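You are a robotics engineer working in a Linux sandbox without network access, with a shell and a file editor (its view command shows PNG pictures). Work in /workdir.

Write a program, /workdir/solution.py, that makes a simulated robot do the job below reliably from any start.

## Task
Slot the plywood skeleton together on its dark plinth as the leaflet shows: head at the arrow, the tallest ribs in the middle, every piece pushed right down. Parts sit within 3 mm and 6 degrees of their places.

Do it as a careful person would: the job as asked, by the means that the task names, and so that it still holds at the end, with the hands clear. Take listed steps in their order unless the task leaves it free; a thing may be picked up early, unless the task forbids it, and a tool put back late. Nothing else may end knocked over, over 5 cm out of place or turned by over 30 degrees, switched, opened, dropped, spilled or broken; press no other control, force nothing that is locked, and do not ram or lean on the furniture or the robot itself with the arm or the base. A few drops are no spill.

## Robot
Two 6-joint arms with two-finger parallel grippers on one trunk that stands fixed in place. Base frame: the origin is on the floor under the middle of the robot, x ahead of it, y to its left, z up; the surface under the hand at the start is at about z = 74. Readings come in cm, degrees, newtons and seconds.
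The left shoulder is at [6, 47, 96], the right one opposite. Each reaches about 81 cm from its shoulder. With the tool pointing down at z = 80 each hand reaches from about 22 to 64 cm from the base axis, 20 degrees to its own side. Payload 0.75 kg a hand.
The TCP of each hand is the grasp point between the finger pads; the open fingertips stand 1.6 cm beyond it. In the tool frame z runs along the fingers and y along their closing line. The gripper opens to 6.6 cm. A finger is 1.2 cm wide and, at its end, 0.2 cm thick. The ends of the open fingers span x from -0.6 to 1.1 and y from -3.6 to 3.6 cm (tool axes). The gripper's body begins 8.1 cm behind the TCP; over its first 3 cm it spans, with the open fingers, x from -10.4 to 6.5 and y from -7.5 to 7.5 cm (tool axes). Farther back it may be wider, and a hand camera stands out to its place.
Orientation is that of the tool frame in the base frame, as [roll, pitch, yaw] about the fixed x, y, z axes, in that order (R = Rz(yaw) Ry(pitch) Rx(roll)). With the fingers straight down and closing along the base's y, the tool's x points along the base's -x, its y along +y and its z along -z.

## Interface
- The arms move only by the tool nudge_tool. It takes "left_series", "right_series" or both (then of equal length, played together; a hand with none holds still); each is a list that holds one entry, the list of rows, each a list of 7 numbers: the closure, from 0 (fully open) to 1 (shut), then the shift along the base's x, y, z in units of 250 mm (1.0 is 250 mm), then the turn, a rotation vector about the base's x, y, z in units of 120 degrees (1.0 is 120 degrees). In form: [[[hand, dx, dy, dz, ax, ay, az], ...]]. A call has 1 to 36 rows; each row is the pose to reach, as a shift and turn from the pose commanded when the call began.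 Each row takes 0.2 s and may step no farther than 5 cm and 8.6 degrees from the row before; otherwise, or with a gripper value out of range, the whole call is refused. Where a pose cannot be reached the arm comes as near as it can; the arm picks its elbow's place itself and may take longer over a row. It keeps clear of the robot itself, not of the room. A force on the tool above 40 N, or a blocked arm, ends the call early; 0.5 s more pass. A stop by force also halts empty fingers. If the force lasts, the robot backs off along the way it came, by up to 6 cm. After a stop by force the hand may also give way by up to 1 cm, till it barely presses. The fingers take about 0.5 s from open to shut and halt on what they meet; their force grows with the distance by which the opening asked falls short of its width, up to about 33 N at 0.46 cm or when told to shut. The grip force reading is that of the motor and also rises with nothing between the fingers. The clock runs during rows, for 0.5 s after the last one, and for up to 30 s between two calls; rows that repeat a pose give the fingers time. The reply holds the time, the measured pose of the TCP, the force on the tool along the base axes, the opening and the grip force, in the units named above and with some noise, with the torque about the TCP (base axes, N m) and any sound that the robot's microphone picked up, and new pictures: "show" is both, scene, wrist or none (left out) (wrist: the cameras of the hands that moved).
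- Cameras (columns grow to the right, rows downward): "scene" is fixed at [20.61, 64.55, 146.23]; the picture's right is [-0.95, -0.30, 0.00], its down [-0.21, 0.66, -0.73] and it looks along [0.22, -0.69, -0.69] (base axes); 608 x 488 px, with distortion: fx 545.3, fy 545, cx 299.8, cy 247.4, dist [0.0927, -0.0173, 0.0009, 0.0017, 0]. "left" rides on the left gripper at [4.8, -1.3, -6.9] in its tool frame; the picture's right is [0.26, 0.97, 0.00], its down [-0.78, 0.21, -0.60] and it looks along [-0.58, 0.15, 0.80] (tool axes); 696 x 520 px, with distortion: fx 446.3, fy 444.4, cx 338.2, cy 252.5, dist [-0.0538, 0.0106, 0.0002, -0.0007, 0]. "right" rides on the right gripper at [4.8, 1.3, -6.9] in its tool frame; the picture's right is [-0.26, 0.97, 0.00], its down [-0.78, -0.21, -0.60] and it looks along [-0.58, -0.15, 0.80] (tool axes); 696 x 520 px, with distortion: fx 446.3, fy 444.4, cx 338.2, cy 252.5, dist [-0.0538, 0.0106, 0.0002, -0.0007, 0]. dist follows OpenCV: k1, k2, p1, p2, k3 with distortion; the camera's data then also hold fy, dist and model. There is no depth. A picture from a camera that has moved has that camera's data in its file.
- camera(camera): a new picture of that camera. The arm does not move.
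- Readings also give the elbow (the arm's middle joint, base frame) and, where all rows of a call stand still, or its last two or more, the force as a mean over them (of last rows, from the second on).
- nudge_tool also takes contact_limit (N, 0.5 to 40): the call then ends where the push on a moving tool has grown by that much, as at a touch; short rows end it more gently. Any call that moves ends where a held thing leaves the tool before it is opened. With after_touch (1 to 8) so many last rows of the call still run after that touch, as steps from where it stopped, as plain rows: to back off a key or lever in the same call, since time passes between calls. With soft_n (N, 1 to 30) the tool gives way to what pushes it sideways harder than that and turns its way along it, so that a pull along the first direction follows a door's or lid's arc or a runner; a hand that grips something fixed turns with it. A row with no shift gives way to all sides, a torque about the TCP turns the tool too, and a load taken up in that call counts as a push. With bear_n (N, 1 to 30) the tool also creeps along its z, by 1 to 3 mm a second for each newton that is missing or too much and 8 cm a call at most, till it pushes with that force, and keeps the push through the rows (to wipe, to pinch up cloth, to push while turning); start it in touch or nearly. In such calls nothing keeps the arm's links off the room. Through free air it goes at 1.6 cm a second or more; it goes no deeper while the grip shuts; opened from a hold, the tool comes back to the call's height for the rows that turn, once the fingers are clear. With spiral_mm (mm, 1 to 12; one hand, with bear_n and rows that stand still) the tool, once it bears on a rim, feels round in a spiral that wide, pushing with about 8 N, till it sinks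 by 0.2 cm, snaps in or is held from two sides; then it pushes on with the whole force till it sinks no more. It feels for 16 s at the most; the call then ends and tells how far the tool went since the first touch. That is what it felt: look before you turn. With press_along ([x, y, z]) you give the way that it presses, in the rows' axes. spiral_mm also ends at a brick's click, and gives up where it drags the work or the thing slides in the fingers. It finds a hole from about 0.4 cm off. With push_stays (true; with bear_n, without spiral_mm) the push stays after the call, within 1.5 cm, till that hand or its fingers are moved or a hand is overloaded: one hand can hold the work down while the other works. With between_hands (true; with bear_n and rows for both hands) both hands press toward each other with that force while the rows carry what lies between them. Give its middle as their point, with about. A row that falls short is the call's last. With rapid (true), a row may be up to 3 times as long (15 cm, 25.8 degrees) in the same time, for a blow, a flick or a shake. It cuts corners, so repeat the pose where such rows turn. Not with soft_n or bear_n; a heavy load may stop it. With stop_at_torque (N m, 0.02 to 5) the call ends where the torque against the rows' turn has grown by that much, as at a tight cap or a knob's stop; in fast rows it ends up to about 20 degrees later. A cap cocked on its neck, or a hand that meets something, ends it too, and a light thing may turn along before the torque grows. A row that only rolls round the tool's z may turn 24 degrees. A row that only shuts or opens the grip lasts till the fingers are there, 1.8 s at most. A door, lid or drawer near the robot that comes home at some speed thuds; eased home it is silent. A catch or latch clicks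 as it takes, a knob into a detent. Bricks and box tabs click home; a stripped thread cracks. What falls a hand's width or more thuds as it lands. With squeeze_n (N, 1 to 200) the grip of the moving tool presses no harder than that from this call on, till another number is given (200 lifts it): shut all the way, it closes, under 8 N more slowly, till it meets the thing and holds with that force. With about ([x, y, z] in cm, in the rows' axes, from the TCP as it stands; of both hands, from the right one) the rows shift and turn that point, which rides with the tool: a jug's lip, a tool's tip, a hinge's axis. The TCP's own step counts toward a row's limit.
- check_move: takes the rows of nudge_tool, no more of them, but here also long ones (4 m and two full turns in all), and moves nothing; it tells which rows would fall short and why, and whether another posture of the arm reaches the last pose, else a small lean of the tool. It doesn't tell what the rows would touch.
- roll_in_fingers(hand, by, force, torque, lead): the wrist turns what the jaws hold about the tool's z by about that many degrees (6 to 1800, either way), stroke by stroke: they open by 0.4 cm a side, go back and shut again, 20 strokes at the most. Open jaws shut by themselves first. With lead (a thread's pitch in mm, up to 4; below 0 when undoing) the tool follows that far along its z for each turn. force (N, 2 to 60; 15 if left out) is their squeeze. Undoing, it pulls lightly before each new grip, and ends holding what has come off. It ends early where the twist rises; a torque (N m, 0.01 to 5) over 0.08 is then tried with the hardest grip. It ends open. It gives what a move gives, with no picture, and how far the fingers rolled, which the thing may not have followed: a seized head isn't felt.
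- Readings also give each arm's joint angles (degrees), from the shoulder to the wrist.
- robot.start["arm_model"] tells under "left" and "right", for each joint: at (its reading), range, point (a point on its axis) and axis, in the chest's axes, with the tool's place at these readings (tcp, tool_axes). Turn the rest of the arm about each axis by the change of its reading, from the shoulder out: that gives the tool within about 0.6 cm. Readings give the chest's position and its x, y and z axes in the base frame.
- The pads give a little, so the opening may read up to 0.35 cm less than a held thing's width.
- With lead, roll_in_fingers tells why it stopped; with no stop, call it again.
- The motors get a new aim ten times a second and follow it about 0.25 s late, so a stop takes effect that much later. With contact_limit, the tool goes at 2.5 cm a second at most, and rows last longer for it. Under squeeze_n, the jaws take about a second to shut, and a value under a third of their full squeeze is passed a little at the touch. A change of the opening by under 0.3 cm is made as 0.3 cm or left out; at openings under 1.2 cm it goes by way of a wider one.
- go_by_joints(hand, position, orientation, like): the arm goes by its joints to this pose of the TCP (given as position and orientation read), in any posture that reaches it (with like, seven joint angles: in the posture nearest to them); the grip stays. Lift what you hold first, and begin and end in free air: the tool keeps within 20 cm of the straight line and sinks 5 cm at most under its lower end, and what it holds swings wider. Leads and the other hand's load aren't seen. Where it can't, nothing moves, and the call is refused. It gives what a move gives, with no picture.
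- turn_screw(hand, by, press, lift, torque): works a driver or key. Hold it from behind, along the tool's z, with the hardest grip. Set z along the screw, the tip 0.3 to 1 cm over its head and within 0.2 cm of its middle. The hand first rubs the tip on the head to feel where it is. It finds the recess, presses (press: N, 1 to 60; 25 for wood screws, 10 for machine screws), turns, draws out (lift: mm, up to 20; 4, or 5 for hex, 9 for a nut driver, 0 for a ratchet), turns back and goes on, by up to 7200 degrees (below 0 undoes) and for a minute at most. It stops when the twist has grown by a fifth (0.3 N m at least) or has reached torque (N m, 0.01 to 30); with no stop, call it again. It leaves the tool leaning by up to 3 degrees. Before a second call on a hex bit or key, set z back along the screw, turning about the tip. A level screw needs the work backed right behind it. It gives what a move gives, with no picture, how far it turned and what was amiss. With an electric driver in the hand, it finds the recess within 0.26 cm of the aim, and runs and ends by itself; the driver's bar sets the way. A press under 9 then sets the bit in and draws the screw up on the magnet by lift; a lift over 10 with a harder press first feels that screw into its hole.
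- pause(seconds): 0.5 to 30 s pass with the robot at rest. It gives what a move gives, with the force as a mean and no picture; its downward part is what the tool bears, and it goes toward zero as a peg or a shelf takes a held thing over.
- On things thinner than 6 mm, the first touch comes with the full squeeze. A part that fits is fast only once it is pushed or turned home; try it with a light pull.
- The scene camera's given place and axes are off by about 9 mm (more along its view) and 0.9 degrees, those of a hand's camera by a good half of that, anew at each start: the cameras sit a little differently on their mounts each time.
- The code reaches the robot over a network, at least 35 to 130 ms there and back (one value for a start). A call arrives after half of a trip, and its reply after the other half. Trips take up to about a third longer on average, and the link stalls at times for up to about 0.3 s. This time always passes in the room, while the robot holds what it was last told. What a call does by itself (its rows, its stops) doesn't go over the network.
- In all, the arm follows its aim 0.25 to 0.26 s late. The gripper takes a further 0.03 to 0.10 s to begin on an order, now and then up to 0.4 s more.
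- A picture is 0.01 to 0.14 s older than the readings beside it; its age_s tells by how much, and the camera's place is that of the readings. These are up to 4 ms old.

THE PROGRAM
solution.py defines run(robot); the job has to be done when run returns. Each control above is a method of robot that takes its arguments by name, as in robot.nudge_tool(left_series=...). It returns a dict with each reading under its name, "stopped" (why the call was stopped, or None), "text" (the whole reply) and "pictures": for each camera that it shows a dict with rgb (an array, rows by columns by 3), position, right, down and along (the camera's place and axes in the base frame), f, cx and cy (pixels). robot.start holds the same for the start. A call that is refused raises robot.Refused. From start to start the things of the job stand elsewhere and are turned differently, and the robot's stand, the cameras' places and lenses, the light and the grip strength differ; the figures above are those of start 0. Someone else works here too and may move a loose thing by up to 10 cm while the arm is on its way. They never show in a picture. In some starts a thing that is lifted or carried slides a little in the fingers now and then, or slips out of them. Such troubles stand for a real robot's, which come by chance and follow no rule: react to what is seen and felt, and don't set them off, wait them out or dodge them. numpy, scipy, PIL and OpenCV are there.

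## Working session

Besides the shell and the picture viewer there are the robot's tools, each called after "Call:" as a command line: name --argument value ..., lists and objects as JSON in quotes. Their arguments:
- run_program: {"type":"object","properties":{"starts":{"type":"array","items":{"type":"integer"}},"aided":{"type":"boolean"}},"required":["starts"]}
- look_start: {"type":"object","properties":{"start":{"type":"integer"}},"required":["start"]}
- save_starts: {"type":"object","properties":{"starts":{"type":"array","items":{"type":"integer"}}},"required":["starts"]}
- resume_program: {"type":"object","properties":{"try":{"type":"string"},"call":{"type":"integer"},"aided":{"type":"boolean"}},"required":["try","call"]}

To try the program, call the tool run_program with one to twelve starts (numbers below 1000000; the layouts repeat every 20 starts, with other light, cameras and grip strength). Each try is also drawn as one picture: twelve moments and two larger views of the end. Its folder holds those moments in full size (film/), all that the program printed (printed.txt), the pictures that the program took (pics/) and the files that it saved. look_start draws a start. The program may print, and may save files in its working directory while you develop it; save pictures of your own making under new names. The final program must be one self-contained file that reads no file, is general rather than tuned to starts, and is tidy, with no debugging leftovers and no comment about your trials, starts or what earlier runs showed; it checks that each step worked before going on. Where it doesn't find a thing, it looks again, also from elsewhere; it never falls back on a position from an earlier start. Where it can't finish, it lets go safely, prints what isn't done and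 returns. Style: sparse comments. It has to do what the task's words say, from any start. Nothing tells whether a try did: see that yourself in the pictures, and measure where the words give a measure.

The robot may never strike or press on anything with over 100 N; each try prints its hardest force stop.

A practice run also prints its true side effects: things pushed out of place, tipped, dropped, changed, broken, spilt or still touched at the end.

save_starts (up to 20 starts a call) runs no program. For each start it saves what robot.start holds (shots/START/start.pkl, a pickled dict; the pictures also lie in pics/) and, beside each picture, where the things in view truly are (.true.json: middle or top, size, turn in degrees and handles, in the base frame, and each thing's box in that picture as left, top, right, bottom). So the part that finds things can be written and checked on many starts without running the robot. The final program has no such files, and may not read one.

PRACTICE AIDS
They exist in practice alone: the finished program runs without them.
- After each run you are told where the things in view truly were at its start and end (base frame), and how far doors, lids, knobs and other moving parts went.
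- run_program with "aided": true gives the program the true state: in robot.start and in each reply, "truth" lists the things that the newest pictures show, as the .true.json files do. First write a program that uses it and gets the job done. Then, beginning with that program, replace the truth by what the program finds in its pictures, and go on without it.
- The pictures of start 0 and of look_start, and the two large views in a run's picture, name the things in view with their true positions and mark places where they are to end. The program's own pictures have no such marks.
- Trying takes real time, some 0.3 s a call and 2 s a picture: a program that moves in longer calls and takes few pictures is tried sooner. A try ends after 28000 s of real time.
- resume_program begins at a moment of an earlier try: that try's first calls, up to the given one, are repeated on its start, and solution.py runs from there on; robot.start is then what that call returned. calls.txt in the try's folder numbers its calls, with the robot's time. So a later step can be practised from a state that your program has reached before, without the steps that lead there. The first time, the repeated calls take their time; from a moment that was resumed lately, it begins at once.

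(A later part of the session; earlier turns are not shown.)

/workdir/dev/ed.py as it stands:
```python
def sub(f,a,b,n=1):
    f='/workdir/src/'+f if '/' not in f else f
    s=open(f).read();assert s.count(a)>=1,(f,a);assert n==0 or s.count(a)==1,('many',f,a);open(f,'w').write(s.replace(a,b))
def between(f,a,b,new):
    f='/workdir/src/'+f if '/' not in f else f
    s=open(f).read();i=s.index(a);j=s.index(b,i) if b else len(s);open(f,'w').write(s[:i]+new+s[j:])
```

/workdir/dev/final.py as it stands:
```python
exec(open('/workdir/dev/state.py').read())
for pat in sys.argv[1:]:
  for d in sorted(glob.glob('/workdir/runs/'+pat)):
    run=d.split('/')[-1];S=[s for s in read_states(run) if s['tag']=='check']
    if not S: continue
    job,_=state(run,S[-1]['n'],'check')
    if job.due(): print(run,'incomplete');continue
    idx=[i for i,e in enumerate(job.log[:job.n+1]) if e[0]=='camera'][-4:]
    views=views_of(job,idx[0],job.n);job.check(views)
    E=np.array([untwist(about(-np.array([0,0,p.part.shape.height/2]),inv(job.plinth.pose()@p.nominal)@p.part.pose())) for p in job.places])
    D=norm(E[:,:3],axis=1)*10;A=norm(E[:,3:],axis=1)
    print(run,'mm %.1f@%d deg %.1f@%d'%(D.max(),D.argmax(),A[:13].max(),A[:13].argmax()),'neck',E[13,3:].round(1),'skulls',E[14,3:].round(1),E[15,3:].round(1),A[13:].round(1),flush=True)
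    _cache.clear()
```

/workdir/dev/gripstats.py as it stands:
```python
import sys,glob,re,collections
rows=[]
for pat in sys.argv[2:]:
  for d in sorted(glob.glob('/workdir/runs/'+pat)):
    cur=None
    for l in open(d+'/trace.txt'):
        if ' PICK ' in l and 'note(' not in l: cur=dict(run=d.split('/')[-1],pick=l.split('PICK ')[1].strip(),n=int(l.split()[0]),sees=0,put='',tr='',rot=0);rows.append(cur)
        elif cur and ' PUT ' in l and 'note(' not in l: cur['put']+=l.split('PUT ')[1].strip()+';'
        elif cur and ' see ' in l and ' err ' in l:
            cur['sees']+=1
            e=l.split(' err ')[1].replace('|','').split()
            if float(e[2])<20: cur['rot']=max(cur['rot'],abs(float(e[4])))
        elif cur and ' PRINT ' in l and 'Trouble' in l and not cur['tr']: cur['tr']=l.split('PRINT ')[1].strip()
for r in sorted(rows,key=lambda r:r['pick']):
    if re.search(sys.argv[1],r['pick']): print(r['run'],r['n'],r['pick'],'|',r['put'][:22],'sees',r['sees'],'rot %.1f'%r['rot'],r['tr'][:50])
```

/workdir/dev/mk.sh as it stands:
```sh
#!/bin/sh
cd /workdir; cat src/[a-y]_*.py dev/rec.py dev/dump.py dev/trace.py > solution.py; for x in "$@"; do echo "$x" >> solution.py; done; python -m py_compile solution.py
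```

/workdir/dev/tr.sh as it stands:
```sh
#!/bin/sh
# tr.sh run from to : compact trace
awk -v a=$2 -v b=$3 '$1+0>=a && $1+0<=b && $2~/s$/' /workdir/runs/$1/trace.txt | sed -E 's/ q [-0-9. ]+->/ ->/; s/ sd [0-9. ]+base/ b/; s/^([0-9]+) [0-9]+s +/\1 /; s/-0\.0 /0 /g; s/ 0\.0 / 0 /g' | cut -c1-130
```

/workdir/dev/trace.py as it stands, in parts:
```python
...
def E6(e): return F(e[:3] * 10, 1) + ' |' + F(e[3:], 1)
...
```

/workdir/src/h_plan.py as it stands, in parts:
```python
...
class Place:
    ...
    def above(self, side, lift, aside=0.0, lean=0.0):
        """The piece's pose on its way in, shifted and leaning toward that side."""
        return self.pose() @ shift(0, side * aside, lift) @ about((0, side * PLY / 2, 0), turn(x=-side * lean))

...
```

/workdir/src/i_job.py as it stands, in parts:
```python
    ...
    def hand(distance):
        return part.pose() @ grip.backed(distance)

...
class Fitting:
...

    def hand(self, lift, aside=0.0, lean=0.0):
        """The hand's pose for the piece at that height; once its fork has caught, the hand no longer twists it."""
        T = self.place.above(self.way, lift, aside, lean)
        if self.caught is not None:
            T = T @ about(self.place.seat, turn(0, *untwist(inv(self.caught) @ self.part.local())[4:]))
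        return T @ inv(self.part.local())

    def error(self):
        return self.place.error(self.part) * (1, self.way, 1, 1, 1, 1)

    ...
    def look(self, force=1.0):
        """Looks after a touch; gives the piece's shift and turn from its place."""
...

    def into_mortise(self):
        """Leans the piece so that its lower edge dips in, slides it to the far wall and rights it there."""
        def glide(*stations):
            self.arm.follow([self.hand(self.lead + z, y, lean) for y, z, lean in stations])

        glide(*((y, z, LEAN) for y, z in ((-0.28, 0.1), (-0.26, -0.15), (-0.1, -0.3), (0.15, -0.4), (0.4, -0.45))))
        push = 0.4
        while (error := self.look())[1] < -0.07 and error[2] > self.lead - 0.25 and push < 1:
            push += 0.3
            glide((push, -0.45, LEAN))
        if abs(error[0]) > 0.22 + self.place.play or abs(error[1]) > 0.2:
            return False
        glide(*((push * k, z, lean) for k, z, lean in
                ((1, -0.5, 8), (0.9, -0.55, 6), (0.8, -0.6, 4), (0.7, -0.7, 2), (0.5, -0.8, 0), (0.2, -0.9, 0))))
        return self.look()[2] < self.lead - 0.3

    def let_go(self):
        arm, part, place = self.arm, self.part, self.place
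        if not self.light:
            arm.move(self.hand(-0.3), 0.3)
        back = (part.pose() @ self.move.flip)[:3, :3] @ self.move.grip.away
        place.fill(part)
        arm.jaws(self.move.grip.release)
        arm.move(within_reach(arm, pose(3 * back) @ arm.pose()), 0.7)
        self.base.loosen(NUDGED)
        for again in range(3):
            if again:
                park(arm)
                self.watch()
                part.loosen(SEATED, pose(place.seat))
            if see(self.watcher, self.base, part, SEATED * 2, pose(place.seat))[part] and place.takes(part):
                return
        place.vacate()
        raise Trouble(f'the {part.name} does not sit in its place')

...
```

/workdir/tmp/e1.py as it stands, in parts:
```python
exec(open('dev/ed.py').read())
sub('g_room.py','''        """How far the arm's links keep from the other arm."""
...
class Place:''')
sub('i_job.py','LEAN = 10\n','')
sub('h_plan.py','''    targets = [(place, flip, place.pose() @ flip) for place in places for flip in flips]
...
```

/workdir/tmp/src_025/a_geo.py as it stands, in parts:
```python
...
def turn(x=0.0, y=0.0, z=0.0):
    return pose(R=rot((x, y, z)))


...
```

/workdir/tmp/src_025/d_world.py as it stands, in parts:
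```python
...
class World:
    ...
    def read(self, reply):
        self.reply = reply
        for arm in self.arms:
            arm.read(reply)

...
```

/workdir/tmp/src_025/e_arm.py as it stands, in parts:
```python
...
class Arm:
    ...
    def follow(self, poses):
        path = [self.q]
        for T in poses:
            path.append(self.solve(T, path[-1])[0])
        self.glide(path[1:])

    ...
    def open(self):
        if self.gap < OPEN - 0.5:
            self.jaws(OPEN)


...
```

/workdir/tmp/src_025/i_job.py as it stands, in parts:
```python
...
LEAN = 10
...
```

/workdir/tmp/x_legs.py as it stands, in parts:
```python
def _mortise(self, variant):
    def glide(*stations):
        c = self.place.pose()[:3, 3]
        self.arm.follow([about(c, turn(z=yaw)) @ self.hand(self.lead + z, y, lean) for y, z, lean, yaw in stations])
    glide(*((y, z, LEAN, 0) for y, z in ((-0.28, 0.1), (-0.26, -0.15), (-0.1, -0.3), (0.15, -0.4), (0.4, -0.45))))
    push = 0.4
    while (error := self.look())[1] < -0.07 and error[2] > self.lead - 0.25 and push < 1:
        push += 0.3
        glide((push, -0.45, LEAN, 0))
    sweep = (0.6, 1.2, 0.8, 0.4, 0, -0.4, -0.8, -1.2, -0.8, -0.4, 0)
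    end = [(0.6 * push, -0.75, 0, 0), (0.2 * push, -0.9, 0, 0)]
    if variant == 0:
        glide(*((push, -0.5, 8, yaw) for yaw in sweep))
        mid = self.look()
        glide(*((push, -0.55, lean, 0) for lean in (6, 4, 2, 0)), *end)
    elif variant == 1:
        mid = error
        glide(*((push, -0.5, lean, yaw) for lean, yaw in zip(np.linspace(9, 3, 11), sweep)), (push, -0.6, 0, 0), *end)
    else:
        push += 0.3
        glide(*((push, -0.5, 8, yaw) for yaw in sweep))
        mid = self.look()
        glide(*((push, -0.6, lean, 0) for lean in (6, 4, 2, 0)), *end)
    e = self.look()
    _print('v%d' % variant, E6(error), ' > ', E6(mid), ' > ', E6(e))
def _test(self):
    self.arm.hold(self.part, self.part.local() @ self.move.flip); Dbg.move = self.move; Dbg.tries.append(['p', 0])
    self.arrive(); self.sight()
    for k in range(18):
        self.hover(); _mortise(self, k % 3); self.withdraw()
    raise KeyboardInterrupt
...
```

Call:
resume_program --try "026_start67" --call 67

```text
start 67: the program ran to its end; ended at 453 s after 264 calls; force stops 0; side effects: dn legs0 is still touched; picture: runs/028_start67/film.png
truly, at the start (base frame, cm): dark plinth middle [42.2, 5.4, 74.7], turned -97.0 degrees; pair of legs middle [28.3, 11.6, 78.0], turned -90.0 degrees; pair of legs middle [27.4, -3.0, 78.0], turned -93.0 degrees; backbone middle [55.4, 12.6, 77.0], turned -104.0 degrees; shortest rib middle [28.5, 29.6, 78.0], turned -90.0 degrees; short rib middle [26.7, -17.4, 78.9], turned -93.0 degrees; tall rib middle [28.4, 18.8, 79.8], turned -90.0 degrees; tallest rib middle [28.5, 36.8, 80.7], turned -90.0 degrees; tallest rib middle [27.0, -10.2, 80.7], turned -93.0 degrees; tall rib middle [26.5, -21.0, 79.8],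 turned -93.0 degrees; short rib middle [28.4, 22.4, 78.9], turned -90.0 degrees; shortest rib middle [28.4, 15.2, 78.0], turned -90.0 degrees; tail bone middle [28.5, 33.2, 76.5], turned -90.0 degrees; tail bone middle [26.9, -13.8, 76.5], turned -93.0 degrees; neck crosspiece middle [27.2, -6.6, 75.9], turned -93.0 degrees; skull half middle [28.4, 26.0, 76.3], turned 0.0 degrees
truly, at the end (base frame, cm): dark plinth middle [42.2, 5.5, 74.7], turned -97.0 degrees; pair of legs middle [41.5, -3.6, 79.3], turned -97.0 degrees; pair of legs middle [43.4, 14.4, 78.0], turned -97.0 degrees; backbone middle [55.4, 12.6, 77.0], turned -104.0 degrees; shortest rib middle [28.5, 29.6, 78.0], turned -90.0 degrees; short rib middle [26.7, -17.4, 78.9], turned -93.0 degrees; tall rib middle [28.4, 18.8, 79.8], turned -90.0 degrees; tallest rib middle [28.5, 36.8, 80.7], turned -90.0 degrees; tallest rib middle [27.0, -10.2, 80.7], turned -93.0 degrees; tall rib middle [26.5, -21.0, 79.8], turned -93.0 degrees; short rib middle [28.4, 22.4, 78.9], turned -90.0 degrees; shortest rib middle [28.4, 15.2, 78.0], turned -90.0 degrees; tail bone middle [28.5, 33.2, 76.5], turned -90.0 degrees; tail bone middle [26.9, -13.8, 76.5], turned -93.0 degrees; neck crosspiece middle [27.2, -6.6, 75.9], turned -93.0 degrees; skull half middle [28.4, 26.0, 76.3], turned 0.0 degrees
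v0 0.1 -0.2 7.6 |-11.5 -0.3 -0.1  >  1.3 1.8 9.1 |-7.8 -0.1 -0.1  >  3.3 0.7 9.0 |0.7 -0.1 -0.3
v1 0.8 -0.0 8.2 |-11.4 -0.2 -0.1  >  0.8 -0.0 8.2 |-11.4 -0.2 -0.1  >  1.7 0.9 8.8 |1.6 -0.2 0.2
v2 0.4 -0.3 7.7 |-11.8 -0.3 -0.1  >  -0.8 0.1 8.0 |-9.6 -0.2 0.0  >  -0.2 0.1 1.8 |0.6 -0.2 -0.4
v0 2.1 0.1 9.6 |-10.7 -0.3 -0.1  >  2.3 2.7 9.3 |-8.6 -0.2 -0.2  >  4.5 1.0 8.9 |0.8 -0.2 -0.3
v1 -0.9 0.3 8.2 |-11.3 -0.2 -0.0  >  -0.9 0.3 8.2 |-11.3 -0.2 -0.0  >  0.3 0.3 0.1 |-0.4 -0.2 -0.1
v2 0.6 -0.0 8.2 |-10.9 -0.3 -0.0  >  1.3 5.7 9.3 |-8.0 -0.1 -0.3  >  4.1 1.5 8.9 |0.7 -0.1 -0.3
v0 0.6 0.0 8.7 |-11.3 -0.2 0.0  >  2.2 2.2 9.4 |-8.5 -0.6 -0.5  >  3.5 1.6 9.0 |0.7 -0.1 0.0
v1 0.9 0.0 8.3 |-11.5 -0.2 -0.1  >  0.9 0.0 8.3 |-11.5 -0.2 -0.1  >  0.3 0.3 0.3 |0.3 0.1 -0.1
v2 0.9 -0.0 8.2 |-11.3 -0.2 -0.1  >  -0.6 0.4 9.0 |-9.8 -0.3 0.0  >  1.6 0.7 8.8 |2.9 -0.1 0.5
v0 1.0 -0.0 8.5 |-11.7 -0.4 -0.1  >  3.1 2.4 9.4 |-8.3 -0.3 -0.3  >  4.1 1.2 9.0 |0.6 -0.2 -0.3
v1 0.8 -0.4 8.2 |-11.1 -0.3 -0.1  >  0.8 -0.4 8.2 |-11.1 -0.3 -0.1  >  0.4 -0.1 0.1 |0.2 -0.2 -0.2
v2 0.8 -0.1 8.1 |-10.8 -0.2 -0.1  >  -0.3 0.1 9.1 |-10.3 -0.5 -0.1  >  1.8 1.7 9.1 |2.2 -0.3 -0.1
v0 0.9 -0.2 8.3 |-11.3 -0.4 -0.2  >  1.9 2.4 9.4 |-8.1 -0.3 -0.2  >  1.9 -0.1 9.0 |1.1 -0.4 0.3
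v1 1.0 -0.4 8.5 |-11.5 -0.3 -0.2  >  1.0 -0.4 8.5 |-11.5 -0.3 -0.2  >  0.4 -0.1 1.7 |0.2 -0.3 -0.3
v2 0.8 0.0 8.8 |-11.4 -0.4 -0.1  >  1.9 4.9 9.4 |-8.0 -0.3 -0.2  >  4.4 1.5 9.1 |0.7 -0.3 -0.2
v0 0.6 -0.2 8.0 |-11.3 -0.2 -0.1  >  2.4 2.0 9.3 |-8.3 -0.2 -0.3  >  4.5 0.2 9.1 |1.0 -0.1 -0.0
v1 0.7 -0.3 8.2 |-11.3 -0.3 -0.2  >  0.7 -0.3 8.2 |-11.3 -0.3 -0.2  >  0.3 0.1 1.0 |0.3 -0.1 0.0
v2 2.9 -0.3 9.7 |-11.3 -0.4 0.0  >  2.7 5.8 9.4 |-7.8 -0.4 -0.2  >  4.9 0.9 9.2 |0.5 -0.3 -0.2
real 298 cpu 22 p18
```

```bash
cd /workdir && python - <<'EOF'
s=open('tmp/x_legs.py').read()
i=s.index('    if variant == 0');j=s.index('    e = self.look()\n')
s=s[:i]+'''    if variant == 0:
        glide(*((push * k, z, lean, 0) for k, z, lean in ((1, -0.5, 8), (0.9, -0.55, 6), (0.8, -0.6, 4), (0.7, -0.7, 2), (0.5, -0.8, 0), (0.2, -0.9, 0))))
    elif variant == 1:
        glide(*((push, -0.5, lean, yaw) for lean, yaw in zip(np.linspace(9, 3, 11), sweep)), (push, -0.6, 0, 0), *end)
    else:
        glide(*((push, -0.5, lean, 0.8 * np.sin(lean * np.pi / 1.6)) for lean in np.arange(8, 0, -0.4)), *end)
    mid = error
'''+s[j:]
open('tmp/x_legs.py','w').write(s.replace('range(18)','range(21)').replace("' > ', E6(mid), ",""))
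EOF
dev/mk.sh "RESUME=('026_start63',66)" "$(cat tmp/x_legs.py)"
```

```text
(no output)
```

Call:
resume_program --try "026_start63" --call 66

```text
start 63: the program ran to its end; ended at 418 s after 224 calls; force stops 0; side effects: dn legs1 is still touched; picture: runs/029_start63/film.png
truly, at the start (base frame, cm): dark plinth middle [41.6, 5.8, 74.7], turned -87.0 degrees; pair of legs middle [28.4, 14.2, 78.0], turned -88.0 degrees; pair of legs middle [26.5, -3.1, 78.0], turned -90.0 degrees; backbone middle [58.0, 7.8, 77.0], turned -99.0 degrees; shortest rib middle [27.7, 32.2, 78.0], turned -88.0 degrees; short rib middle [26.4, -17.5, 78.9], turned -90.0 degrees; tall rib middle [28.1, 21.4, 79.8], turned -88.0 degrees; tallest rib middle [27.4, 39.4, 80.7], turned -88.0 degrees; tallest rib middle [26.4, -10.3, 80.7], turned -90.0 degrees; tall rib middle [26.4, -21.1, 79.8], turned -90.0 degrees; short rib middle [28.0, 25.0, 78.9], turned -88.0 degrees; shortest rib middle [28.3, 17.8, 78.0], turned -88.0 degrees; tail bone middle [27.6, 35.8, 76.5], turned -88.0 degrees; tail bone middle [26.4, -13.9, 76.5], turned -90.0 degrees; neck crosspiece middle [26.5, -6.7, 75.9], turned -90.0 degrees; skull half middle [27.8, 28.6, 76.3], turned 2.0 degrees
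truly, at the end (base frame, cm): dark plinth middle [41.6, 5.8, 74.7], turned -87.0 degrees; pair of legs middle [41.1, 14.8, 78.0], turned -87.0 degrees; pair of legs middle [42.3, -3.1, 79.3], turned -87.0 degrees; backbone middle [58.0, 7.8, 77.0], turned -99.0 degrees; shortest rib middle [27.7, 32.2, 78.0], turned -88.0 degrees; short rib middle [26.4, -17.5, 78.9], turned -90.0 degrees; tall rib middle [28.1, 21.4, 79.8], turned -88.0 degrees; tallest rib middle [27.4, 39.4, 80.7], turned -88.0 degrees; tallest rib middle [26.4, -10.3, 80.7], turned -90.0 degrees; tall rib middle [26.4, -21.1, 79.8], turned -90.0 degrees; short rib middle [28.0, 25.0, 78.9], turned -88.0 degrees; shortest rib middle [28.3, 17.8, 78.0], turned -88.0 degrees; tail bone middle [27.6, 35.8, 76.5], turned -88.0 degrees; tail bone middle [26.4, -13.9, 76.5], turned -90.0 degrees; neck crosspiece middle [26.5, -6.7, 75.9], turned -90.0 degrees; skull half middle [27.8, 28.6, 76.3], turned 2.0 degrees
v0 0.3 0.4 7.8 |10.8 -0.3 0.1  >  0.2 0.3 -0.2 |0.3 -0.2 -0.1
v1 -0.3 0.1 8.3 |10.3 -0.2 0.1  >  0.5 0.2 0.1 |0.1 -0.0 -0.1
v2 -0.3 0.3 8.1 |10.4 -0.2 0.1  >  0.7 0.2 0.0 |-0.0 -0.5 0.1
v0 0.3 0.2 7.8 |10.4 -0.5 -0.0  >  1.8 0.4 8.5 |-1.7 -0.4 -0.4
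v1 0.1 0.1 7.9 |11.5 -0.2 0.1  >  0.6 0.2 0.0 |0.3 -0.3 0.1
v2 0.4 0.2 7.8 |10.7 -0.5 0.0  >  0.2 0.2 -0.0 |0.3 -0.2 -0.1
v0 -0.4 0.3 8.2 |10.4 -0.2 0.1  >  0.5 0.2 0.1 |0.1 -0.1 -0.1
v1 -0.5 0.3 8.0 |10.1 -0.1 0.0  >  0.5 0.1 0.1 |0.5 -0.2 -0.0
v2 0.2 0.2 7.6 |10.6 -0.3 0.0  >  0.7 0.3 0.2 |-0.2 -0.1 -0.1
v0 0.4 0.2 7.9 |10.6 -0.2 0.1  >  2.0 1.0 8.6 |-1.7 -0.1 -0.5
v1 -0.2 0.2 7.6 |11.3 -0.3 0.1  >  0.7 0.3 0.0 |0.3 -0.4 0.1
v2 -0.3 0.5 7.9 |10.6 -0.3 0.1  >  0.1 0.3 0.9 |0.1 0.1 -0.2
v0 -0.4 0.4 8.1 |10.4 -0.3 0.1  >  1.1 0.6 8.5 |-2.0 -0.5 -0.9
v1 0.6 -0.3 8.2 |11.8 -0.2 0.7  >  0.6 0.3 0.5 |0.7 -0.1 -0.1
v2 0.1 0.4 7.9 |10.4 -0.3 0.1  >  -0.1 0.2 0.3 |0.4 -0.4 -0.1
v0 -0.5 0.3 8.0 |10.4 -0.4 0.0  >  -0.1 0.3 0.5 |0.5 0.1 -0.1
v1 0.0 0.3 8.0 |10.6 -0.2 0.1  >  0.0 0.4 0.3 |0.3 -0.2 -0.1
v2 -0.4 0.2 7.9 |10.3 -0.4 0.1  >  0.0 0.4 -0.1 |0.3 -0.1 -0.1
v0 -0.3 0.4 8.1 |10.2 -0.2 0.1  >  -0.1 0.5 0.6 |-0.4 -0.6 -0.1
v1 -0.7 0.4 8.3 |11.0 -0.3 0.1  >  0.0 0.3 0.1 |0.3 0.1 -0.2
v2 -0.6 0.2 8.1 |10.3 -0.2 0.1  >  1.5 0.6 8.4 |-1.9 -0.5 -0.8
real 273 cpu 25 p21
```

```bash
cd /workdir && cat > tmp/e2.py <<'EOF'
exec(open('dev/ed.py').read())
sub('i_job.py','''    def hand(self, lift, aside=0.0, lean=0.0):''','''    def hand(self, lift, aside=0.0, lean=0.0, yaw=0.0):''')
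sub('i_job.py','''        T = self.place.above(self.way, lift, aside, lean)
''','''        T = self.place.above(self.way, lift, aside, lean) @ turn(z=yaw)
''')
between('i_job.py','    def into_mortise(self):','    def let_go(self):','''    def into_mortise(self):
        """Leans the piece so that its lower edge dips in, slides it to the far wall and wriggles it upright there."""
        def glide(*stations):
            self.arm.follow([self.hand(self.lead - depth, *rest) for depth, *rest in stations])

        glide(*((depth, y, LEAN) for depth, y in ((-0.1, -0.28), (0.15, -0.26), (0.3, -0.1), (0.4, 0.15), (0.45, 0.4))))
        push = 0.4
        while (error := self.look())[1] < -0.07 and error[2] > self.lead - 0.25 and push < 1:
            push += 0.3
            glide((0.45, push, LEAN))
        if abs(error[0]) > 0.22 + self.place.play or abs(error[1]) > 0.2:
            return False
        wriggle = (0.6, 1.2, 0.8, 0.4, 0, -0.4, -0.8, -1.2, -0.8, -0.4, 0)
        glide(*((0.5, push, lean, yaw) for lean, yaw in zip(np.linspace(9, 3, 11), wriggle)),
              (0.6, push), (0.75, 0.6 * push), (0.9, 0.2 * push))
        return self.look()[2] < self.lead - 0.3

''')
EOF
python tmp/e2.py && dev/mk.sh
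```

```text
(no output)
```

Call:
run_program --starts '[69,70,71,72,73,74,75]'

```text
start 69: the program ran to its end; ended at 1005 s after 583 calls; force stops 0; side effects: none; picture: runs/030_start69/film.png
truly, at the start (base frame, cm): dark plinth middle [47.5, -13.7, 74.7], turned -99.0 degrees; pair of legs middle [33.4, -2.1, 78.0], turned -91.0 degrees; pair of legs middle [32.0, -9.8, 78.0], turned -91.0 degrees; backbone middle [58.8, -12.2, 77.0], turned -90.0 degrees; shortest rib middle [33.9, 15.9, 78.0], turned -91.0 degrees; short rib middle [31.7, -24.2, 78.9], turned -91.0 degrees; tall rib middle [33.6, 5.1, 79.8], turned -91.0 degrees; tallest rib middle [34.0, 23.1, 80.7], turned -91.0 degrees; tallest rib middle [31.8, -17.0, 80.7], turned -91.0 degrees; tall rib middle [31.6, -27.8, 79.8], turned -91.0 degrees; short rib middle [33.7, 8.7, 78.9], turned -91.0 degrees; shortest rib middle [33.5, 1.5, 78.0], turned -91.0 degrees; tail bone middle [34.0, 19.5, 76.5], turned -91.0 degrees; tail bone middle [31.7, -20.6, 76.5], turned -91.0 degrees; neck crosspiece middle [31.9, -13.4, 75.9], turned -91.0 degrees; skull half middle [33.7, 12.3, 76.3], turned -1.0 degrees
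truly, at the end (base frame, cm): dark plinth middle [47.6, -13.7, 74.7], turned -99.0 degrees; pair of legs middle [46.1, -22.6, 78.0], turned -99.0 degrees; pair of legs middle [49.0, -4.8, 78.0], turned -99.0 degrees; backbone middle [47.4, -14.9, 80.8], turned -99.0 degrees; shortest rib middle [48.7, -6.8, 81.5], turned -99.0 degrees; short rib middle [46.8, -18.6, 82.4], turned -99.0 degrees; tall rib middle [48.1, -10.7, 83.3], turned -99.0 degrees; tallest rib middle [47.7, -12.7, 84.2], turned -99.0 degrees; tallest rib middle [47.4, -14.7, 84.2], turned -99.0 degrees; tall rib middle [47.1, -16.6, 83.3], turned -99.0 degrees; short rib middle [48.4, -8.7, 82.4], turned -99.0 degrees; shortest rib middle [46.5, -20.6, 81.5], turned -100.0 degrees; tail bone middle [45.7, -25.1, 81.2], turned -99.0 degrees; tail bone middle [45.3, -27.5, 80.2], turned -99.0 degrees; neck crosspiece middle [49.7, -0.5, 82.6], turned -98.0 degrees; skull half middle [48.5, 0.9, 83.3], turned -98.0 degrees
583 The skeleton is complete.
real 959 cpu 131 p1 p1 b1 A1 A1 A1 B1 B1 C1 C1 D1 D1 t1 t1 t1 n1 s1 s1 s1

start 70: the program ran to its end; ended at 1331 s after 570 calls; force stops 0; side effects: none; picture: runs/030_start70/film.png
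truly, at the start (base frame, cm): dark plinth middle [48.8, -6.3, 74.7], turned -95.0 degrees; pair of legs middle [32.4, -8.4, 78.0], turned -94.0 degrees; pair of legs middle [34.9, -20.5, 78.0], turned -92.0 degrees; backbone middle [60.0, -12.3, 77.0], turned -93.0 degrees; shortest rib middle [33.7, 9.6, 78.0], turned -94.0 degrees; short rib middle [34.5, -34.9, 78.9], turned -92.0 degrees; tall rib middle [32.9, -1.2, 79.8], turned -94.0 degrees; tallest rib middle [34.2, 16.8, 80.7], turned -94.0 degrees; tallest rib middle [34.7, -27.7, 80.7], turned -92.0 degrees; tall rib middle [34.4, -38.5, 79.8], turned -92.0 degrees; short rib middle [33.2, 2.4, 78.9], turned -94.0 degrees; shortest rib middle [32.7, -4.8, 78.0], turned -94.0 degrees; tail bone middle [33.9, 13.2, 76.5], turned -94.0 degrees; tail bone middle [34.6, -31.3, 76.5], turned -92.0 degrees; neck crosspiece middle [34.8, -24.1, 75.9], turned -92.0 degrees; skull half middle [33.4, 6.0, 76.3], turned -4.0 degrees
truly, at the end (base frame, cm): dark plinth middle [48.8, -6.3, 74.7], turned -95.0 degrees; pair of legs middle [49.6, 2.6, 78.0], turned -95.0 degrees; pair of legs middle [48.0, -15.3, 78.0], turned -95.0 degrees; backbone middle [48.7, -7.5, 80.8], turned -95.0 degrees; shortest rib middle [33.7, 9.6, 78.0], turned -94.0 degrees; short rib middle [34.5, -34.9, 78.9], turned -92.0 degrees; tall rib middle [48.6, -9.3, 83.3], turned -95.0 degrees; tallest rib middle [49.0, -4.4, 84.7], turned -95.0 degrees; tallest rib middle [48.7, -7.3, 84.2], turned -95.0 degrees; tall rib middle [33.1, -1.2, 79.8], turned -94.0 degrees; short rib middle [33.2, 2.4, 78.9], turned -94.0 degrees; shortest rib middle [32.7, -4.8, 78.0], turned -94.0 degrees; tail bone middle [33.9, 13.2, 76.5],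 turned -94.0 degrees; tail bone middle [34.6, -31.3, 76.5], turned -92.0 degrees; neck crosspiece middle [34.8, -24.1, 75.9], turned -92.0 degrees; skull half middle [33.4, 6.0, 76.3], turned -4.0 degrees
210 Trouble: the tall rib cannot be held over its place with this grip.
269 Trouble: the tallest rib was not found.
305 Trouble: the tallest rib was not found.
341 Trouble: the tallest rib was not found.
379 Trouble: the tallest rib was not found.
417 Trouble: the tallest rib was not found.
455 Trouble: the tallest rib was not found.
493 Trouble: the tallest rib was not found.
531 Trouble: the tallest rib was not found.
569 Trouble: the tallest rib was not found.
570 Not done: the tallest rib is not in its place; the tall rib is not in its place; the short rib is not in its place; the short rib is not in its place; the shortest rib is not in its place; the shortest rib is not in its place; the tail bone is not in its place; the tail bone is not in its place; the neck crosspiece is not in its place; the skull half is not in its place; the skull half is not in its place.
real 1158 cpu 270 p1 p1 b1 A1 A1 B1 B1 B1

start 71: the program ran to its end; ended at 1369 s after 602 calls; force stops 0; side effects: none; picture: runs/030_start71/film.png
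truly, at the start (base frame, cm): dark plinth middle [48.1, -12.0, 74.7], turned -82.0 degrees; pair of legs middle [32.9, -5.4, 78.0], turned -89.0 degrees; pair of legs middle [34.7, -12.2, 78.0], turned -98.0 degrees; backbone middle [59.8, -4.4, 77.0], turned -82.0 degrees; shortest rib middle [32.5, 12.6, 78.0], turned -89.0 degrees; short rib middle [32.7, -26.5, 78.9], turned -98.0 degrees; tall rib middle [32.7, 1.8, 79.8], turned -89.0 degrees; tallest rib middle [32.4, 19.7, 80.7], turned -89.0 degrees; tallest rib middle [33.7, -19.3, 80.7], turned -98.0 degrees; tall rib middle [32.2, -30.0, 79.8], turned -98.0 degrees; short rib middle [32.6, 5.4, 78.9], turned -89.0 degrees; shortest rib middle [32.8, -1.8, 78.0], turned -89.0 degrees; tail bone middle [32.4, 16.2, 76.5], turned -89.0 degrees; tail bone middle [33.2, -22.9, 76.5], turned -98.0 degrees; neck crosspiece middle [34.2, -15.8, 75.9], turned -98.0 degrees; skull half middle [32.5, 9.0, 76.3], turned 1.0 degrees
truly, at the end (base frame, cm): dark plinth middle [48.1, -12.0, 74.7], turned -82.0 degrees; pair of legs middle [49.3, -20.9, 78.0], turned -82.0 degrees; pair of legs middle [46.8, -3.0, 78.0], turned -82.0 degrees; backbone middle [48.3, -13.1, 80.8], turned -82.0 degrees; shortest rib middle [32.5, 12.5, 78.0], turned -89.0 degrees; short rib middle [48.8, -16.9, 82.4], turned -82.0 degrees; tall rib middle [47.8, -9.1, 83.3], turned -82.0 degrees; tallest rib middle [48.0, -11.0, 84.2], turned -83.0 degrees; tallest rib middle [48.2, -12.9, 84.2], turned -82.0 degrees; tall rib middle [48.5, -14.9, 83.3], turned -82.0 degrees; short rib middle [39.4, -14.3, 75.7], turned 172.0 degrees; shortest rib middle [32.8, -1.8, 78.0], turned -89.0 degrees; tail bone middle [32.4, 16.1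, 76.5], turned -89.0 degrees; tail bone middle [33.2, -22.9, 76.5], turned -98.0 degrees; neck crosspiece middle [34.1, -15.8, 75.9], turned -98.0 degrees; skull half middle [32.5, 8.9, 76.3], turned 1.0 degrees
257 Trouble: the right arm was stopped in row 13 (right hand): the held thing left the tool; the commanded pose is now the measured one.
258 Trouble while putting back: the short rib slipped out of the fingers.
297 Trouble: the short rib was not found.
335 Trouble: the short rib was not found.
373 Trouble: the short rib was not found.
411 Trouble: the short rib was not found.
449 Trouble: the short rib was not found.
487 Trouble: the short rib was not found.
525 Trouble: the short rib was not found.
563 Trouble: the short rib was not found.
601 Trouble: the short rib was not found.
602 Not done: the short rib is not in its place; the shortest rib is not in its place; the shortest rib is not in its place; the tail bone is not in its place; the tail bone is not in its place; the neck crosspiece is not in its place; the skull half is not in its place; the skull half is not in its place.
real 1166 cpu 257 p1 p1 b1 A1 A1 B1 B1 C1 C1

start 72: the program ran to its end; ended at 1087 s after 643 calls; force stops 0; side effects: none; picture: runs/030_start72/film.png
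truly, at the start (base frame, cm): dark plinth middle [42.1, 0.5, 74.7], turned -83.0 degrees; pair of legs middle [28.2, 0.8, 78.0], turned -91.0 degrees; pair of legs middle [27.1, -8.2, 78.0], turned -89.0 degrees; backbone middle [55.0, 3.6, 77.0], turned -85.0 degrees; shortest rib middle [28.7, 18.8, 78.0], turned -91.0 degrees; short rib middle [27.3, -22.6, 78.9], turned -89.0 degrees; tall rib middle [28.4, 8.0, 79.8], turned -91.0 degrees; tallest rib middle [28.9, 26.0, 80.7], turned -91.0 degrees; tallest rib middle [27.2, -15.4, 80.7], turned -89.0 degrees; tall rib middle [27.3, -26.2, 79.8], turned -89.0 degrees; short rib middle [28.5, 11.6, 78.9], turned -91.0 degrees; shortest rib middle [28.3, 4.4, 78.0], turned -91.0 degrees; tail bone middle [28.8, 22.4, 76.5], turned -91.0 degrees; tail bone middle [27.2, -19.0, 76.5], turned -89.0 degrees; neck crosspiece middle [27.2, -11.8, 75.9], turned -89.0 degrees; skull half middle [28.5, 15.2, 76.3], turned -1.0 degrees
truly, at the end (base frame, cm): dark plinth middle [42.1, 0.5, 74.7], turned -83.0 degrees; pair of legs middle [41.0, 9.5, 78.0], turned -83.0 degrees; pair of legs middle [43.2, -8.4, 78.0], turned -83.0 degrees; backbone middle [42.3, -0.7, 80.8], turned -83.0 degrees; shortest rib middle [41.3, 7.5, 81.5], turned -83.0 degrees; short rib middle [42.7, -4.4, 82.4], turned -83.0 degrees; tall rib middle [41.7, 3.5, 83.3], turned -83.0 degrees; tallest rib middle [42.0, 1.5, 84.2], turned -83.0 degrees; tallest rib middle [42.2, -0.5, 84.2], turned -83.0 degrees; tall rib middle [42.5, -2.4, 83.3], turned -83.0 degrees; short rib middle [41.5, 5.5, 82.4], turned -83.0 degrees; shortest rib middle [43.0, -6.4, 81.5], turned -81.0 degrees; tail bone middle [43.5, -11.0, 81.2], turned -83.0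 degrees; tail bone middle [43.8, -13.4, 80.2], turned -83.0 degrees; neck crosspiece middle [40.5, 13.8, 82.6], turned -83.0 degrees; skull half middle [41.7, 15.2, 83.3], turned -83.0 degrees
225 Trouble: the left arm was stopped in row 7 (left hand): the held thing left the tool; the commanded pose is now the measured one.
226 Trouble while putting back: the short rib slipped out of the fingers.
643 The skeleton is complete.
real 1060 cpu 168 p1 p1 b1 A1 A1 B1 B1 C'1 C1 D1 D1 t1 t1 t1 n1 n1 s1 s1 s1

start 73: the program ran to its end; ended at 977 s after 575 calls; force stops 0; side effects: none; picture: runs/030_start73/film.png
truly, at the start (base frame, cm): dark plinth middle [48.2, 7.3, 74.7], turned -98.0 degrees; pair of legs middle [32.0, 6.2, 78.0], turned -89.0 degrees; pair of legs middle [32.3, 0.5, 78.0], turned -92.0 degrees; backbone middle [59.3, 7.6, 77.0], turned -92.0 degrees; shortest rib middle [31.6, 24.2, 78.0], turned -89.0 degrees; short rib middle [31.9, -13.9, 78.9], turned -92.0 degrees; tall rib middle [31.8, 13.4, 79.8], turned -89.0 degrees; tallest rib middle [31.4, 31.4, 80.7], turned -89.0 degrees; tallest rib middle [32.1, -6.7, 80.7], turned -92.0 degrees; tall rib middle [31.8, -17.5, 79.8], turned -92.0 degrees; short rib middle [31.7, 17.0, 78.9], turned -89.0 degrees; shortest rib middle [31.9, 9.8, 78.0], turned -89.0 degrees; tail bone middle [31.5, 27.8, 76.5], turned -89.0 degrees; tail bone middle [32.0, -10.3, 76.5], turned -92.0 degrees; neck crosspiece middle [32.2, -3.1, 75.9], turned -92.0 degrees; skull half middle [31.6, 20.6, 76.3], turned 1.0 degrees
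truly, at the end (base frame, cm): dark plinth middle [48.2, 7.3, 74.7], turned -98.0 degrees; pair of legs middle [47.0, -1.6, 78.0], turned -98.0 degrees; pair of legs middle [49.4, 16.3, 78.0], turned -98.0 degrees; backbone middle [48.0, 6.1, 80.8], turned -98.0 degrees; shortest rib middle [49.1, 14.3, 81.5], turned -98.0 degrees; short rib middle [47.5, 2.4, 82.4], turned -98.0 degrees; tall rib middle [48.6, 10.3, 83.3], turned -98.0 degrees; tallest rib middle [48.0, 6.3, 84.2], turned -97.0 degrees; tallest rib middle [48.3, 8.3, 84.2], turned -98.0 degrees; tall rib middle [47.8, 4.4, 83.3], turned -98.0 degrees; short rib middle [48.8, 12.3, 82.4], turned -98.0 degrees; shortest rib middle [47.2, 0.4, 81.5], turned -98.0 degrees; tail bone middle [46.6, -4.2, 81.2], turned -98.0 degrees; tail bone middle [46.3, -6.6, 80.2], turned -97.0 degrees; neck crosspiece middle [49.9, 20.6, 82.6], turned -100.0 degrees; skull half middle [51.5, 21.6, 83.3], turned -100.0 degrees
575 The skeleton is complete.
real 969 cpu 134 p1 p2 b1 A1 A1 B1 B1 C1 C1 D1 D1 t1 t1 t'1 n1 s1 s1 s1

start 74: the program ran to its end; ended at 984 s after 602 calls; force stops 0; side effects: none; picture: runs/030_start74/film.png
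truly, at the start (base frame, cm): dark plinth middle [47.9, -4.1, 74.7], turned -90.0 degrees; pair of legs middle [34.2, 5.7, 78.0], turned -92.0 degrees; pair of legs middle [34.4, -10.5, 78.0], turned -90.0 degrees; backbone middle [58.6, 5.4, 77.0], turned -96.0 degrees; shortest rib middle [34.8, 23.7, 78.0], turned -92.0 degrees; short rib middle [34.5, -24.9, 78.9], turned -90.0 degrees; tall rib middle [34.4, 12.9, 79.8], turned -92.0 degrees; tallest rib middle [35.1, 30.9, 80.7], turned -92.0 degrees; tallest rib middle [34.4, -17.7, 80.7], turned -90.0 degrees; tall rib middle [34.5, -28.5, 79.8], turned -90.0 degrees; short rib middle [34.6, 16.5, 78.9], turned -92.0 degrees; shortest rib middle [34.3, 9.3, 78.0], turned -92.0 degrees; tail bone middle [35.0, 27.3, 76.5], turned -92.0 degrees; tail bone middle [34.5, -21.3, 76.5], turned -90.0 degrees; neck crosspiece middle [34.4, -14.1, 75.9], turned -90.0 degrees; skull half middle [34.7, 20.1, 76.3], turned -2.0 degrees
truly, at the end (base frame, cm): dark plinth middle [47.9, -4.1, 74.7], turned -90.0 degrees; pair of legs middle [47.9, 5.0, 78.0], turned -90.0 degrees; pair of legs middle [47.8, -13.0, 78.0], turned -90.0 degrees; backbone middle [47.8, -5.2, 80.8], turned -91.0 degrees; shortest rib middle [47.8, -11.0, 81.5], turned -91.0 degrees; short rib middle [47.8, -9.1, 82.4], turned -90.0 degrees; tall rib middle [47.9, -1.0, 83.3], turned -91.0 degrees; tallest rib middle [47.9, -3.1, 84.2], turned -91.0 degrees; tallest rib middle [47.8, -5.1, 84.2], turned -91.0 degrees; tall rib middle [47.8, -7.0, 83.3], turned -91.0 degrees; short rib middle [47.9, 0.9, 82.4], turned -91.0 degrees; shortest rib middle [47.9, 2.9, 81.5], turned -91.0 degrees; tail bone middle [47.7, -15.6, 81.2],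 turned -91.0 degrees; tail bone middle [47.7, -18.0, 80.2], turned -91.0 degrees; neck crosspiece middle [48.0, 9.3, 82.6], turned -90.0 degrees; skull half middle [46.6, 10.6, 83.3], turned -90.0 degrees
602 The skeleton is complete.
real 977 cpu 136 p1 p1 b1 A1 A1 B1 B1 C1 C1 D1 D1 D1 t1 t1 t1 n1 n1 s1 s1 s1

start 75: the program ran to its end; ended at 940 s after 553 calls; force stops 0; side effects: none; picture: runs/030_start75/film.png
truly, at the start (base frame, cm): dark plinth middle [47.5, -8.0, 74.7], turned -93.0 degrees; pair of legs middle [34.9, -5.4, 78.0], turned -85.0 degrees; pair of legs middle [33.5, -11.8, 78.0], turned -88.0 degrees; backbone middle [60.0, -10.7, 77.0], turned -96.0 degrees; shortest rib middle [33.3, 12.6, 78.0], turned -85.0 degrees; short rib middle [34.1, -26.2, 78.9], turned -88.0 degrees; tall rib middle [34.2, 1.8, 79.8], turned -85.0 degrees; tallest rib middle [32.7, 19.7, 80.7], turned -85.0 degrees; tallest rib middle [33.8, -19.0, 80.7], turned -88.0 degrees; tall rib middle [34.2, -29.8, 79.8], turned -88.0 degrees; short rib middle [33.9, 5.4, 78.9], turned -85.0 degrees; shortest rib middle [34.5, -1.8, 78.0], turned -85.0 degrees; tail bone middle [33.0, 16.1, 76.5], turned -85.0 degrees; tail bone middle [33.9, -22.6, 76.5], turned -88.0 degrees; neck crosspiece middle [33.7, -15.4, 75.9], turned -88.0 degrees; skull half middle [33.5, 9.0, 76.3], turned 5.0 degrees
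truly, at the end (base frame, cm): dark plinth middle [47.5, -8.0, 74.7], turned -93.0 degrees; pair of legs middle [48.1, 0.9, 78.0], turned -93.0 degrees; pair of legs middle [47.0, -17.0, 78.0], turned -93.0 degrees; backbone middle [47.4, -9.2, 80.8], turned -94.0 degrees; shortest rib middle [48.0, -1.1, 81.5], turned -93.0 degrees; short rib middle [47.2, -13.0, 82.4], turned -94.0 degrees; tall rib middle [47.7, -5.0, 83.3], turned -93.0 degrees; tallest rib middle [47.6, -7.1, 84.2], turned -94.0 degrees; tallest rib middle [47.5, -9.0, 84.2], turned -94.0 degrees; tall rib middle [47.3, -11.0, 83.3], turned -94.0 degrees; short rib middle [47.8, -3.1, 82.4], turned -94.0 degrees; shortest rib middle [47.1, -15.0, 81.5], turned -94.0 degrees; tail bone middle [46.8, -19.6, 81.2], turned -94.0 degrees; tail bone middle [46.6, -22.0, 80.2], turned -94.0 degrees; short slotted holder middle [33.9, -22.6, 74.7], turned -88.0 degrees; brass workpiece middle [33.3, 50.5, 74.5], turned -87.0 degrees
553 The skeleton is complete.
real 919 cpu 129 p1 p1 b1 A1 A1 B1 B1 C1 C1 D1 D1 t1 t1 t1 n1 n1 s1 s1 s1
```

```bash
cd /workdir; dev/tr.sh 030_start70 120 272 | cut -c1-190 | grep -v "mv1 " | head -130
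```

```text
122 gap 1.27 0.1 0 -0.5 |0.0 -0.1 0.0
122 PUT plinth 1.0 0.0
124 mv15 lag -1.2 0.2 0 -> -1.1 0.1 43.2 |0 0 0.1
125 vantage yaw -32 dip 28 dist 29 of 10
126 see r 98-99 err -2.6 0.1 41.7 |-0.1 0.3 0.2 b 48.67 -6.60 -95.1
127 see l 99999 err -2.7 0.2 41.4 |-0.3 0.2 0.2 b 48.67 -6.59 -95.2
129 see r 99-99 err -1.7 0.5 31.8 |0.2 0.1 0.1 b 48.67 -6.59 -95.2
130 see l 98999 err -1.7 0.6 31.5 |0.1 0.1 0 b 48.69 -6.58 -95.2
132 mv5 lag -0.1 -0.6 -0.3 -> 0 -0.8 17.2 |-0.2 -0.1 0.3
133 see l 98999 err -0.3 0 17.6 |-0.1 -0.1 0.2 b 48.69 -6.56 -95.2
134 mv6 lag -0.7 -0.6 -0.5 -> -0.8 -0.7 0.5 |-0.2 0.3 0.2
135 see l 99979 err -0.7 0.1 0.5 |-0.1 0.4 0.3 b 48.64 -6.57 -95.1
136 mv2 lag 0.3 2.5 2.9 -> 0.2 2.9 -0.1 |0.4 0 0.0
139 see l 969X9 err 0 0.7 -0.1 |0.2 0.1 -0.1 b 48.72 -6.59 -95.1
139 PICK tallest rib L w1.4(0.0,8.9)t45 c1.8
141 see l 999-9-98
146 gap 1.27 0.9 0 -0.5 |0.0 0 -0.0
146 PUT plinth -1.0 0.0
148 mv15 lag -0.3 -0.7 -0.7 -> -15.0 9.7 62.2 |0 0.1 -0.3
150 vantage yaw 44 dip 28 dist 24 of 19
151 see l ----98 err -12.8 10.3 62.2 |0.5 0.1 0.3 b 48.51 -6.67 -95.0
152 see r 989999 err -12.7 9.3 61.7 |0.9 0.1 -0.1 b 48.59 -6.54 -95.1
153 mv4 lag 0.1 -0.6 0.1 -> -0.1 -0.5 32.6 |0.2 0.2 -0.1
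154 see l --9--8 err 0.1 -0.5 32.7 |0.3 0.1 0 b 48.58 -6.53 -95.1
155 see r 989999 err -0.2 -1.0 32.8 |0.4 0.1 0.1 b 48.59 -6.53 -95.1
157 mv5 lag 0.1 -0.2 0.4 -> 0.2 -0.2 17.9 |0 -0.1 0.1
158 see r 989999 err -0.2 -0.5 18.0 |-0.1 -0.1 -0.1 b 48.61 -6.51 -95.0
159 mv6 lag -0.4 0.5 -1.0 -> -0.3 0.6 0 |0.0 -0.2 0.0
160 see r 989999 err -0.1 0.1 0 |0.1 -0.3 0.1 b 48.58 -6.54 -95.1
164 see r 989999 err 0.1 0.2 -0.2 |0.3 -0.2 0.1 b 48.55 -6.59 -95.1
164 PICK tall rib R w1.4(0.0,7.1)t15 c0.2
167 see r 99-9-99
172 gap 1.32 -1.3 0 -1.3 |0.0 0 -0.0
172 PUT plinth 3.0 0.0
173 mv17 lag 1.3 -0.4 -0.2 -> 1.4 -0.3 42.7 |-0.1 -0.2 0.0
175 vantage yaw -33 dip 28 dist 29 of 10
176 see r 96---99 err -0.6 -0.5 39.9 |0.0 -0.1 0.1 b 48.64 -6.53 -95.1
177 see l 9899898 err -0.6 -0.4 39.7 |-0.1 -0.2 0.2 b 48.62 -6.55 -95.2
179 see r 96---98 err 0.7 0.1 32.7 |-0.1 -0.3 0 b 48.62 -6.56 -95.1
180 see l 9899897 err 0.7 0.2 32.5 |-0.1 -0.4 0 b 48.63 -6.57 -95.2
181 mv5 lag 0.2 -0.3 0.4 -> 0.3 -0.4 17.9 |-0.2 -0.1 -0.1
182 see l 9999899 err 1.1 -0.6 17.9 |-0.3 -0.3 -0.2 b 48.63 -6.57 -95.2
184 mv5 lag 0.1 -1.0 0.2 -> 0.2 -0.9 1.2 |0.0 -0.2 0.1
185 see l 9899898 err 0.3 -0.6 1.0 |0.2 0.5 -0.2 b 48.62 -6.57 -95.2
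186 mv2 lag 1.0 0.2 2.6 -> 1.1 0.4 -0.4 |0.2 0.3 -0.6
189 see l 9899999 err 0 0.1 0.2 |-0.3 -0.6 -0.8 b 48.65 -6.58 -95.2
189 PICK tall rib R w1.4(0.0,7.1)t15 c1.4
192 see r 9999-9
197 gap 1.30 0.4 0 -0.1 |0.0 0.2 0.0
197 PUT plinth -3.0 0.0
199 mv18 lag -1.4 0.3 -0.1 -> -30.4 -31.3 132.9 |-0.3 0 0.2
200 vantage yaw -50 dip 28 dist 29 of 11
201 see r 99--89-8 err -30.7 -30.5 132.8 |-0.3 -0.2 0 b 48.68 -6.59 -95.0
202 see l 99999998 err -30.4 -30.3 132.7 |-0.5 0 0.2 b 48.64 -6.61 -95.2
203 mv11 lag 2.1 1.9 14.4 -> 2.3 2.6 46.9 |1.0 -0.7 -0.1
204 see r 9X-XXX-X err 2.1 2.8 47.2 |1.1 -0.7 -0.1 b 48.65 -6.61 -95.2
205 see l 9X9XXXX8 err 0.9 -7.8 49.0 |-16.2 0.3 -0.4 b 48.65 -6.62 -95.2
206 mv6 lag -0.2 3.7 15.9 -> -0.1 4.3 47.6 |1.1 -0.6 -0.4
207 mv2 lag 0.1 4.3 14.1 -> 0.1 5.1 46.1 |1.3 -0.6 -0.4
208 mv2 lag -0.3 4.2 13.8 -> -0.3 4.9 45.8 |1.2 -0.6 -0.1
209 mv2 lag 0 4.4 13.7 -> 0 5.1 45.7 |1.2 -0.6 0.0
210 mv2 lag 0.3 4.6 13.6 -> 0.3 5.3 45.6 |1.3 -0.7 -0.1
210 PRINT Trouble: the tall rib cannot be held over its place with this grip.
210 STOW
211 PUT rack 0 -5.4
213 mv15 lag -1.9 0.3 -1.2 -> -1.9 3.0 22.8 |10.0 0 0.3
214 vantage yaw -21 dip 42 dist 34 of 17
215 see r 9-89--X err -2.4 3.5 22.6 |10.2 0 0.4 b 33.16 3.79 -3.9
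216 see l 9888989 err -2.7 -27.0 24.8 |-14.0 -1.0 -0.8 b 33.14 3.84 -3.9
217 mv8 lag -0.1 0.1 -0.4 -> -0.1 2.6 12.5 |9.8 0 0.1
218 see r -89---8 err 0.6 3.4 11.9 |10.0 1.0 0.4 b 33.13 3.82 -3.9
219 see l 9888999 err 0.7 3.4 11.8 |10.2 0.9 0.3 b 33.12 3.84 -3.9
223 mv5 lag -0.6 1.1 2.4 -> -0.9 -2.6 7.0 |10.3 0.1 0.2
224 see l 9998998 err -0.5 -0.2 7.8 |12.0 -0.4 -0.1 b 33.13 3.79 -3.9
225 mv14 lag 0.4 -0.6 0.7 -> 0.8 -1.6 0.1 |-0.1 -0.2 0.0
226 see l 9988899 err 1.4 0.7 0.5 |1.7 -0.8 0.1 b 33.14 3.84 -3.9
227 mv3 lag 1.2 0.6 2.9 -> 1.5 0.8 -0.1 |0.1 -0.2 0.2
230 see l 9898999 err 1.5 0.4 0 |-0.1 -0.1 0 b 33.14 3.82 -3.8
230 STOCK
253 CHECK faults ['tallest rib'] worst 0.5 0.5 0.1 |0.8 0.2 0.3 at [4 2 2 3 4 4]
253 find_at tallest rib False
269 names views 17 margin [14 14 15] least [-247  133  135]
269 PRINT Trouble: the tallest rib was not found.
269 STOW
269 STOCK
```

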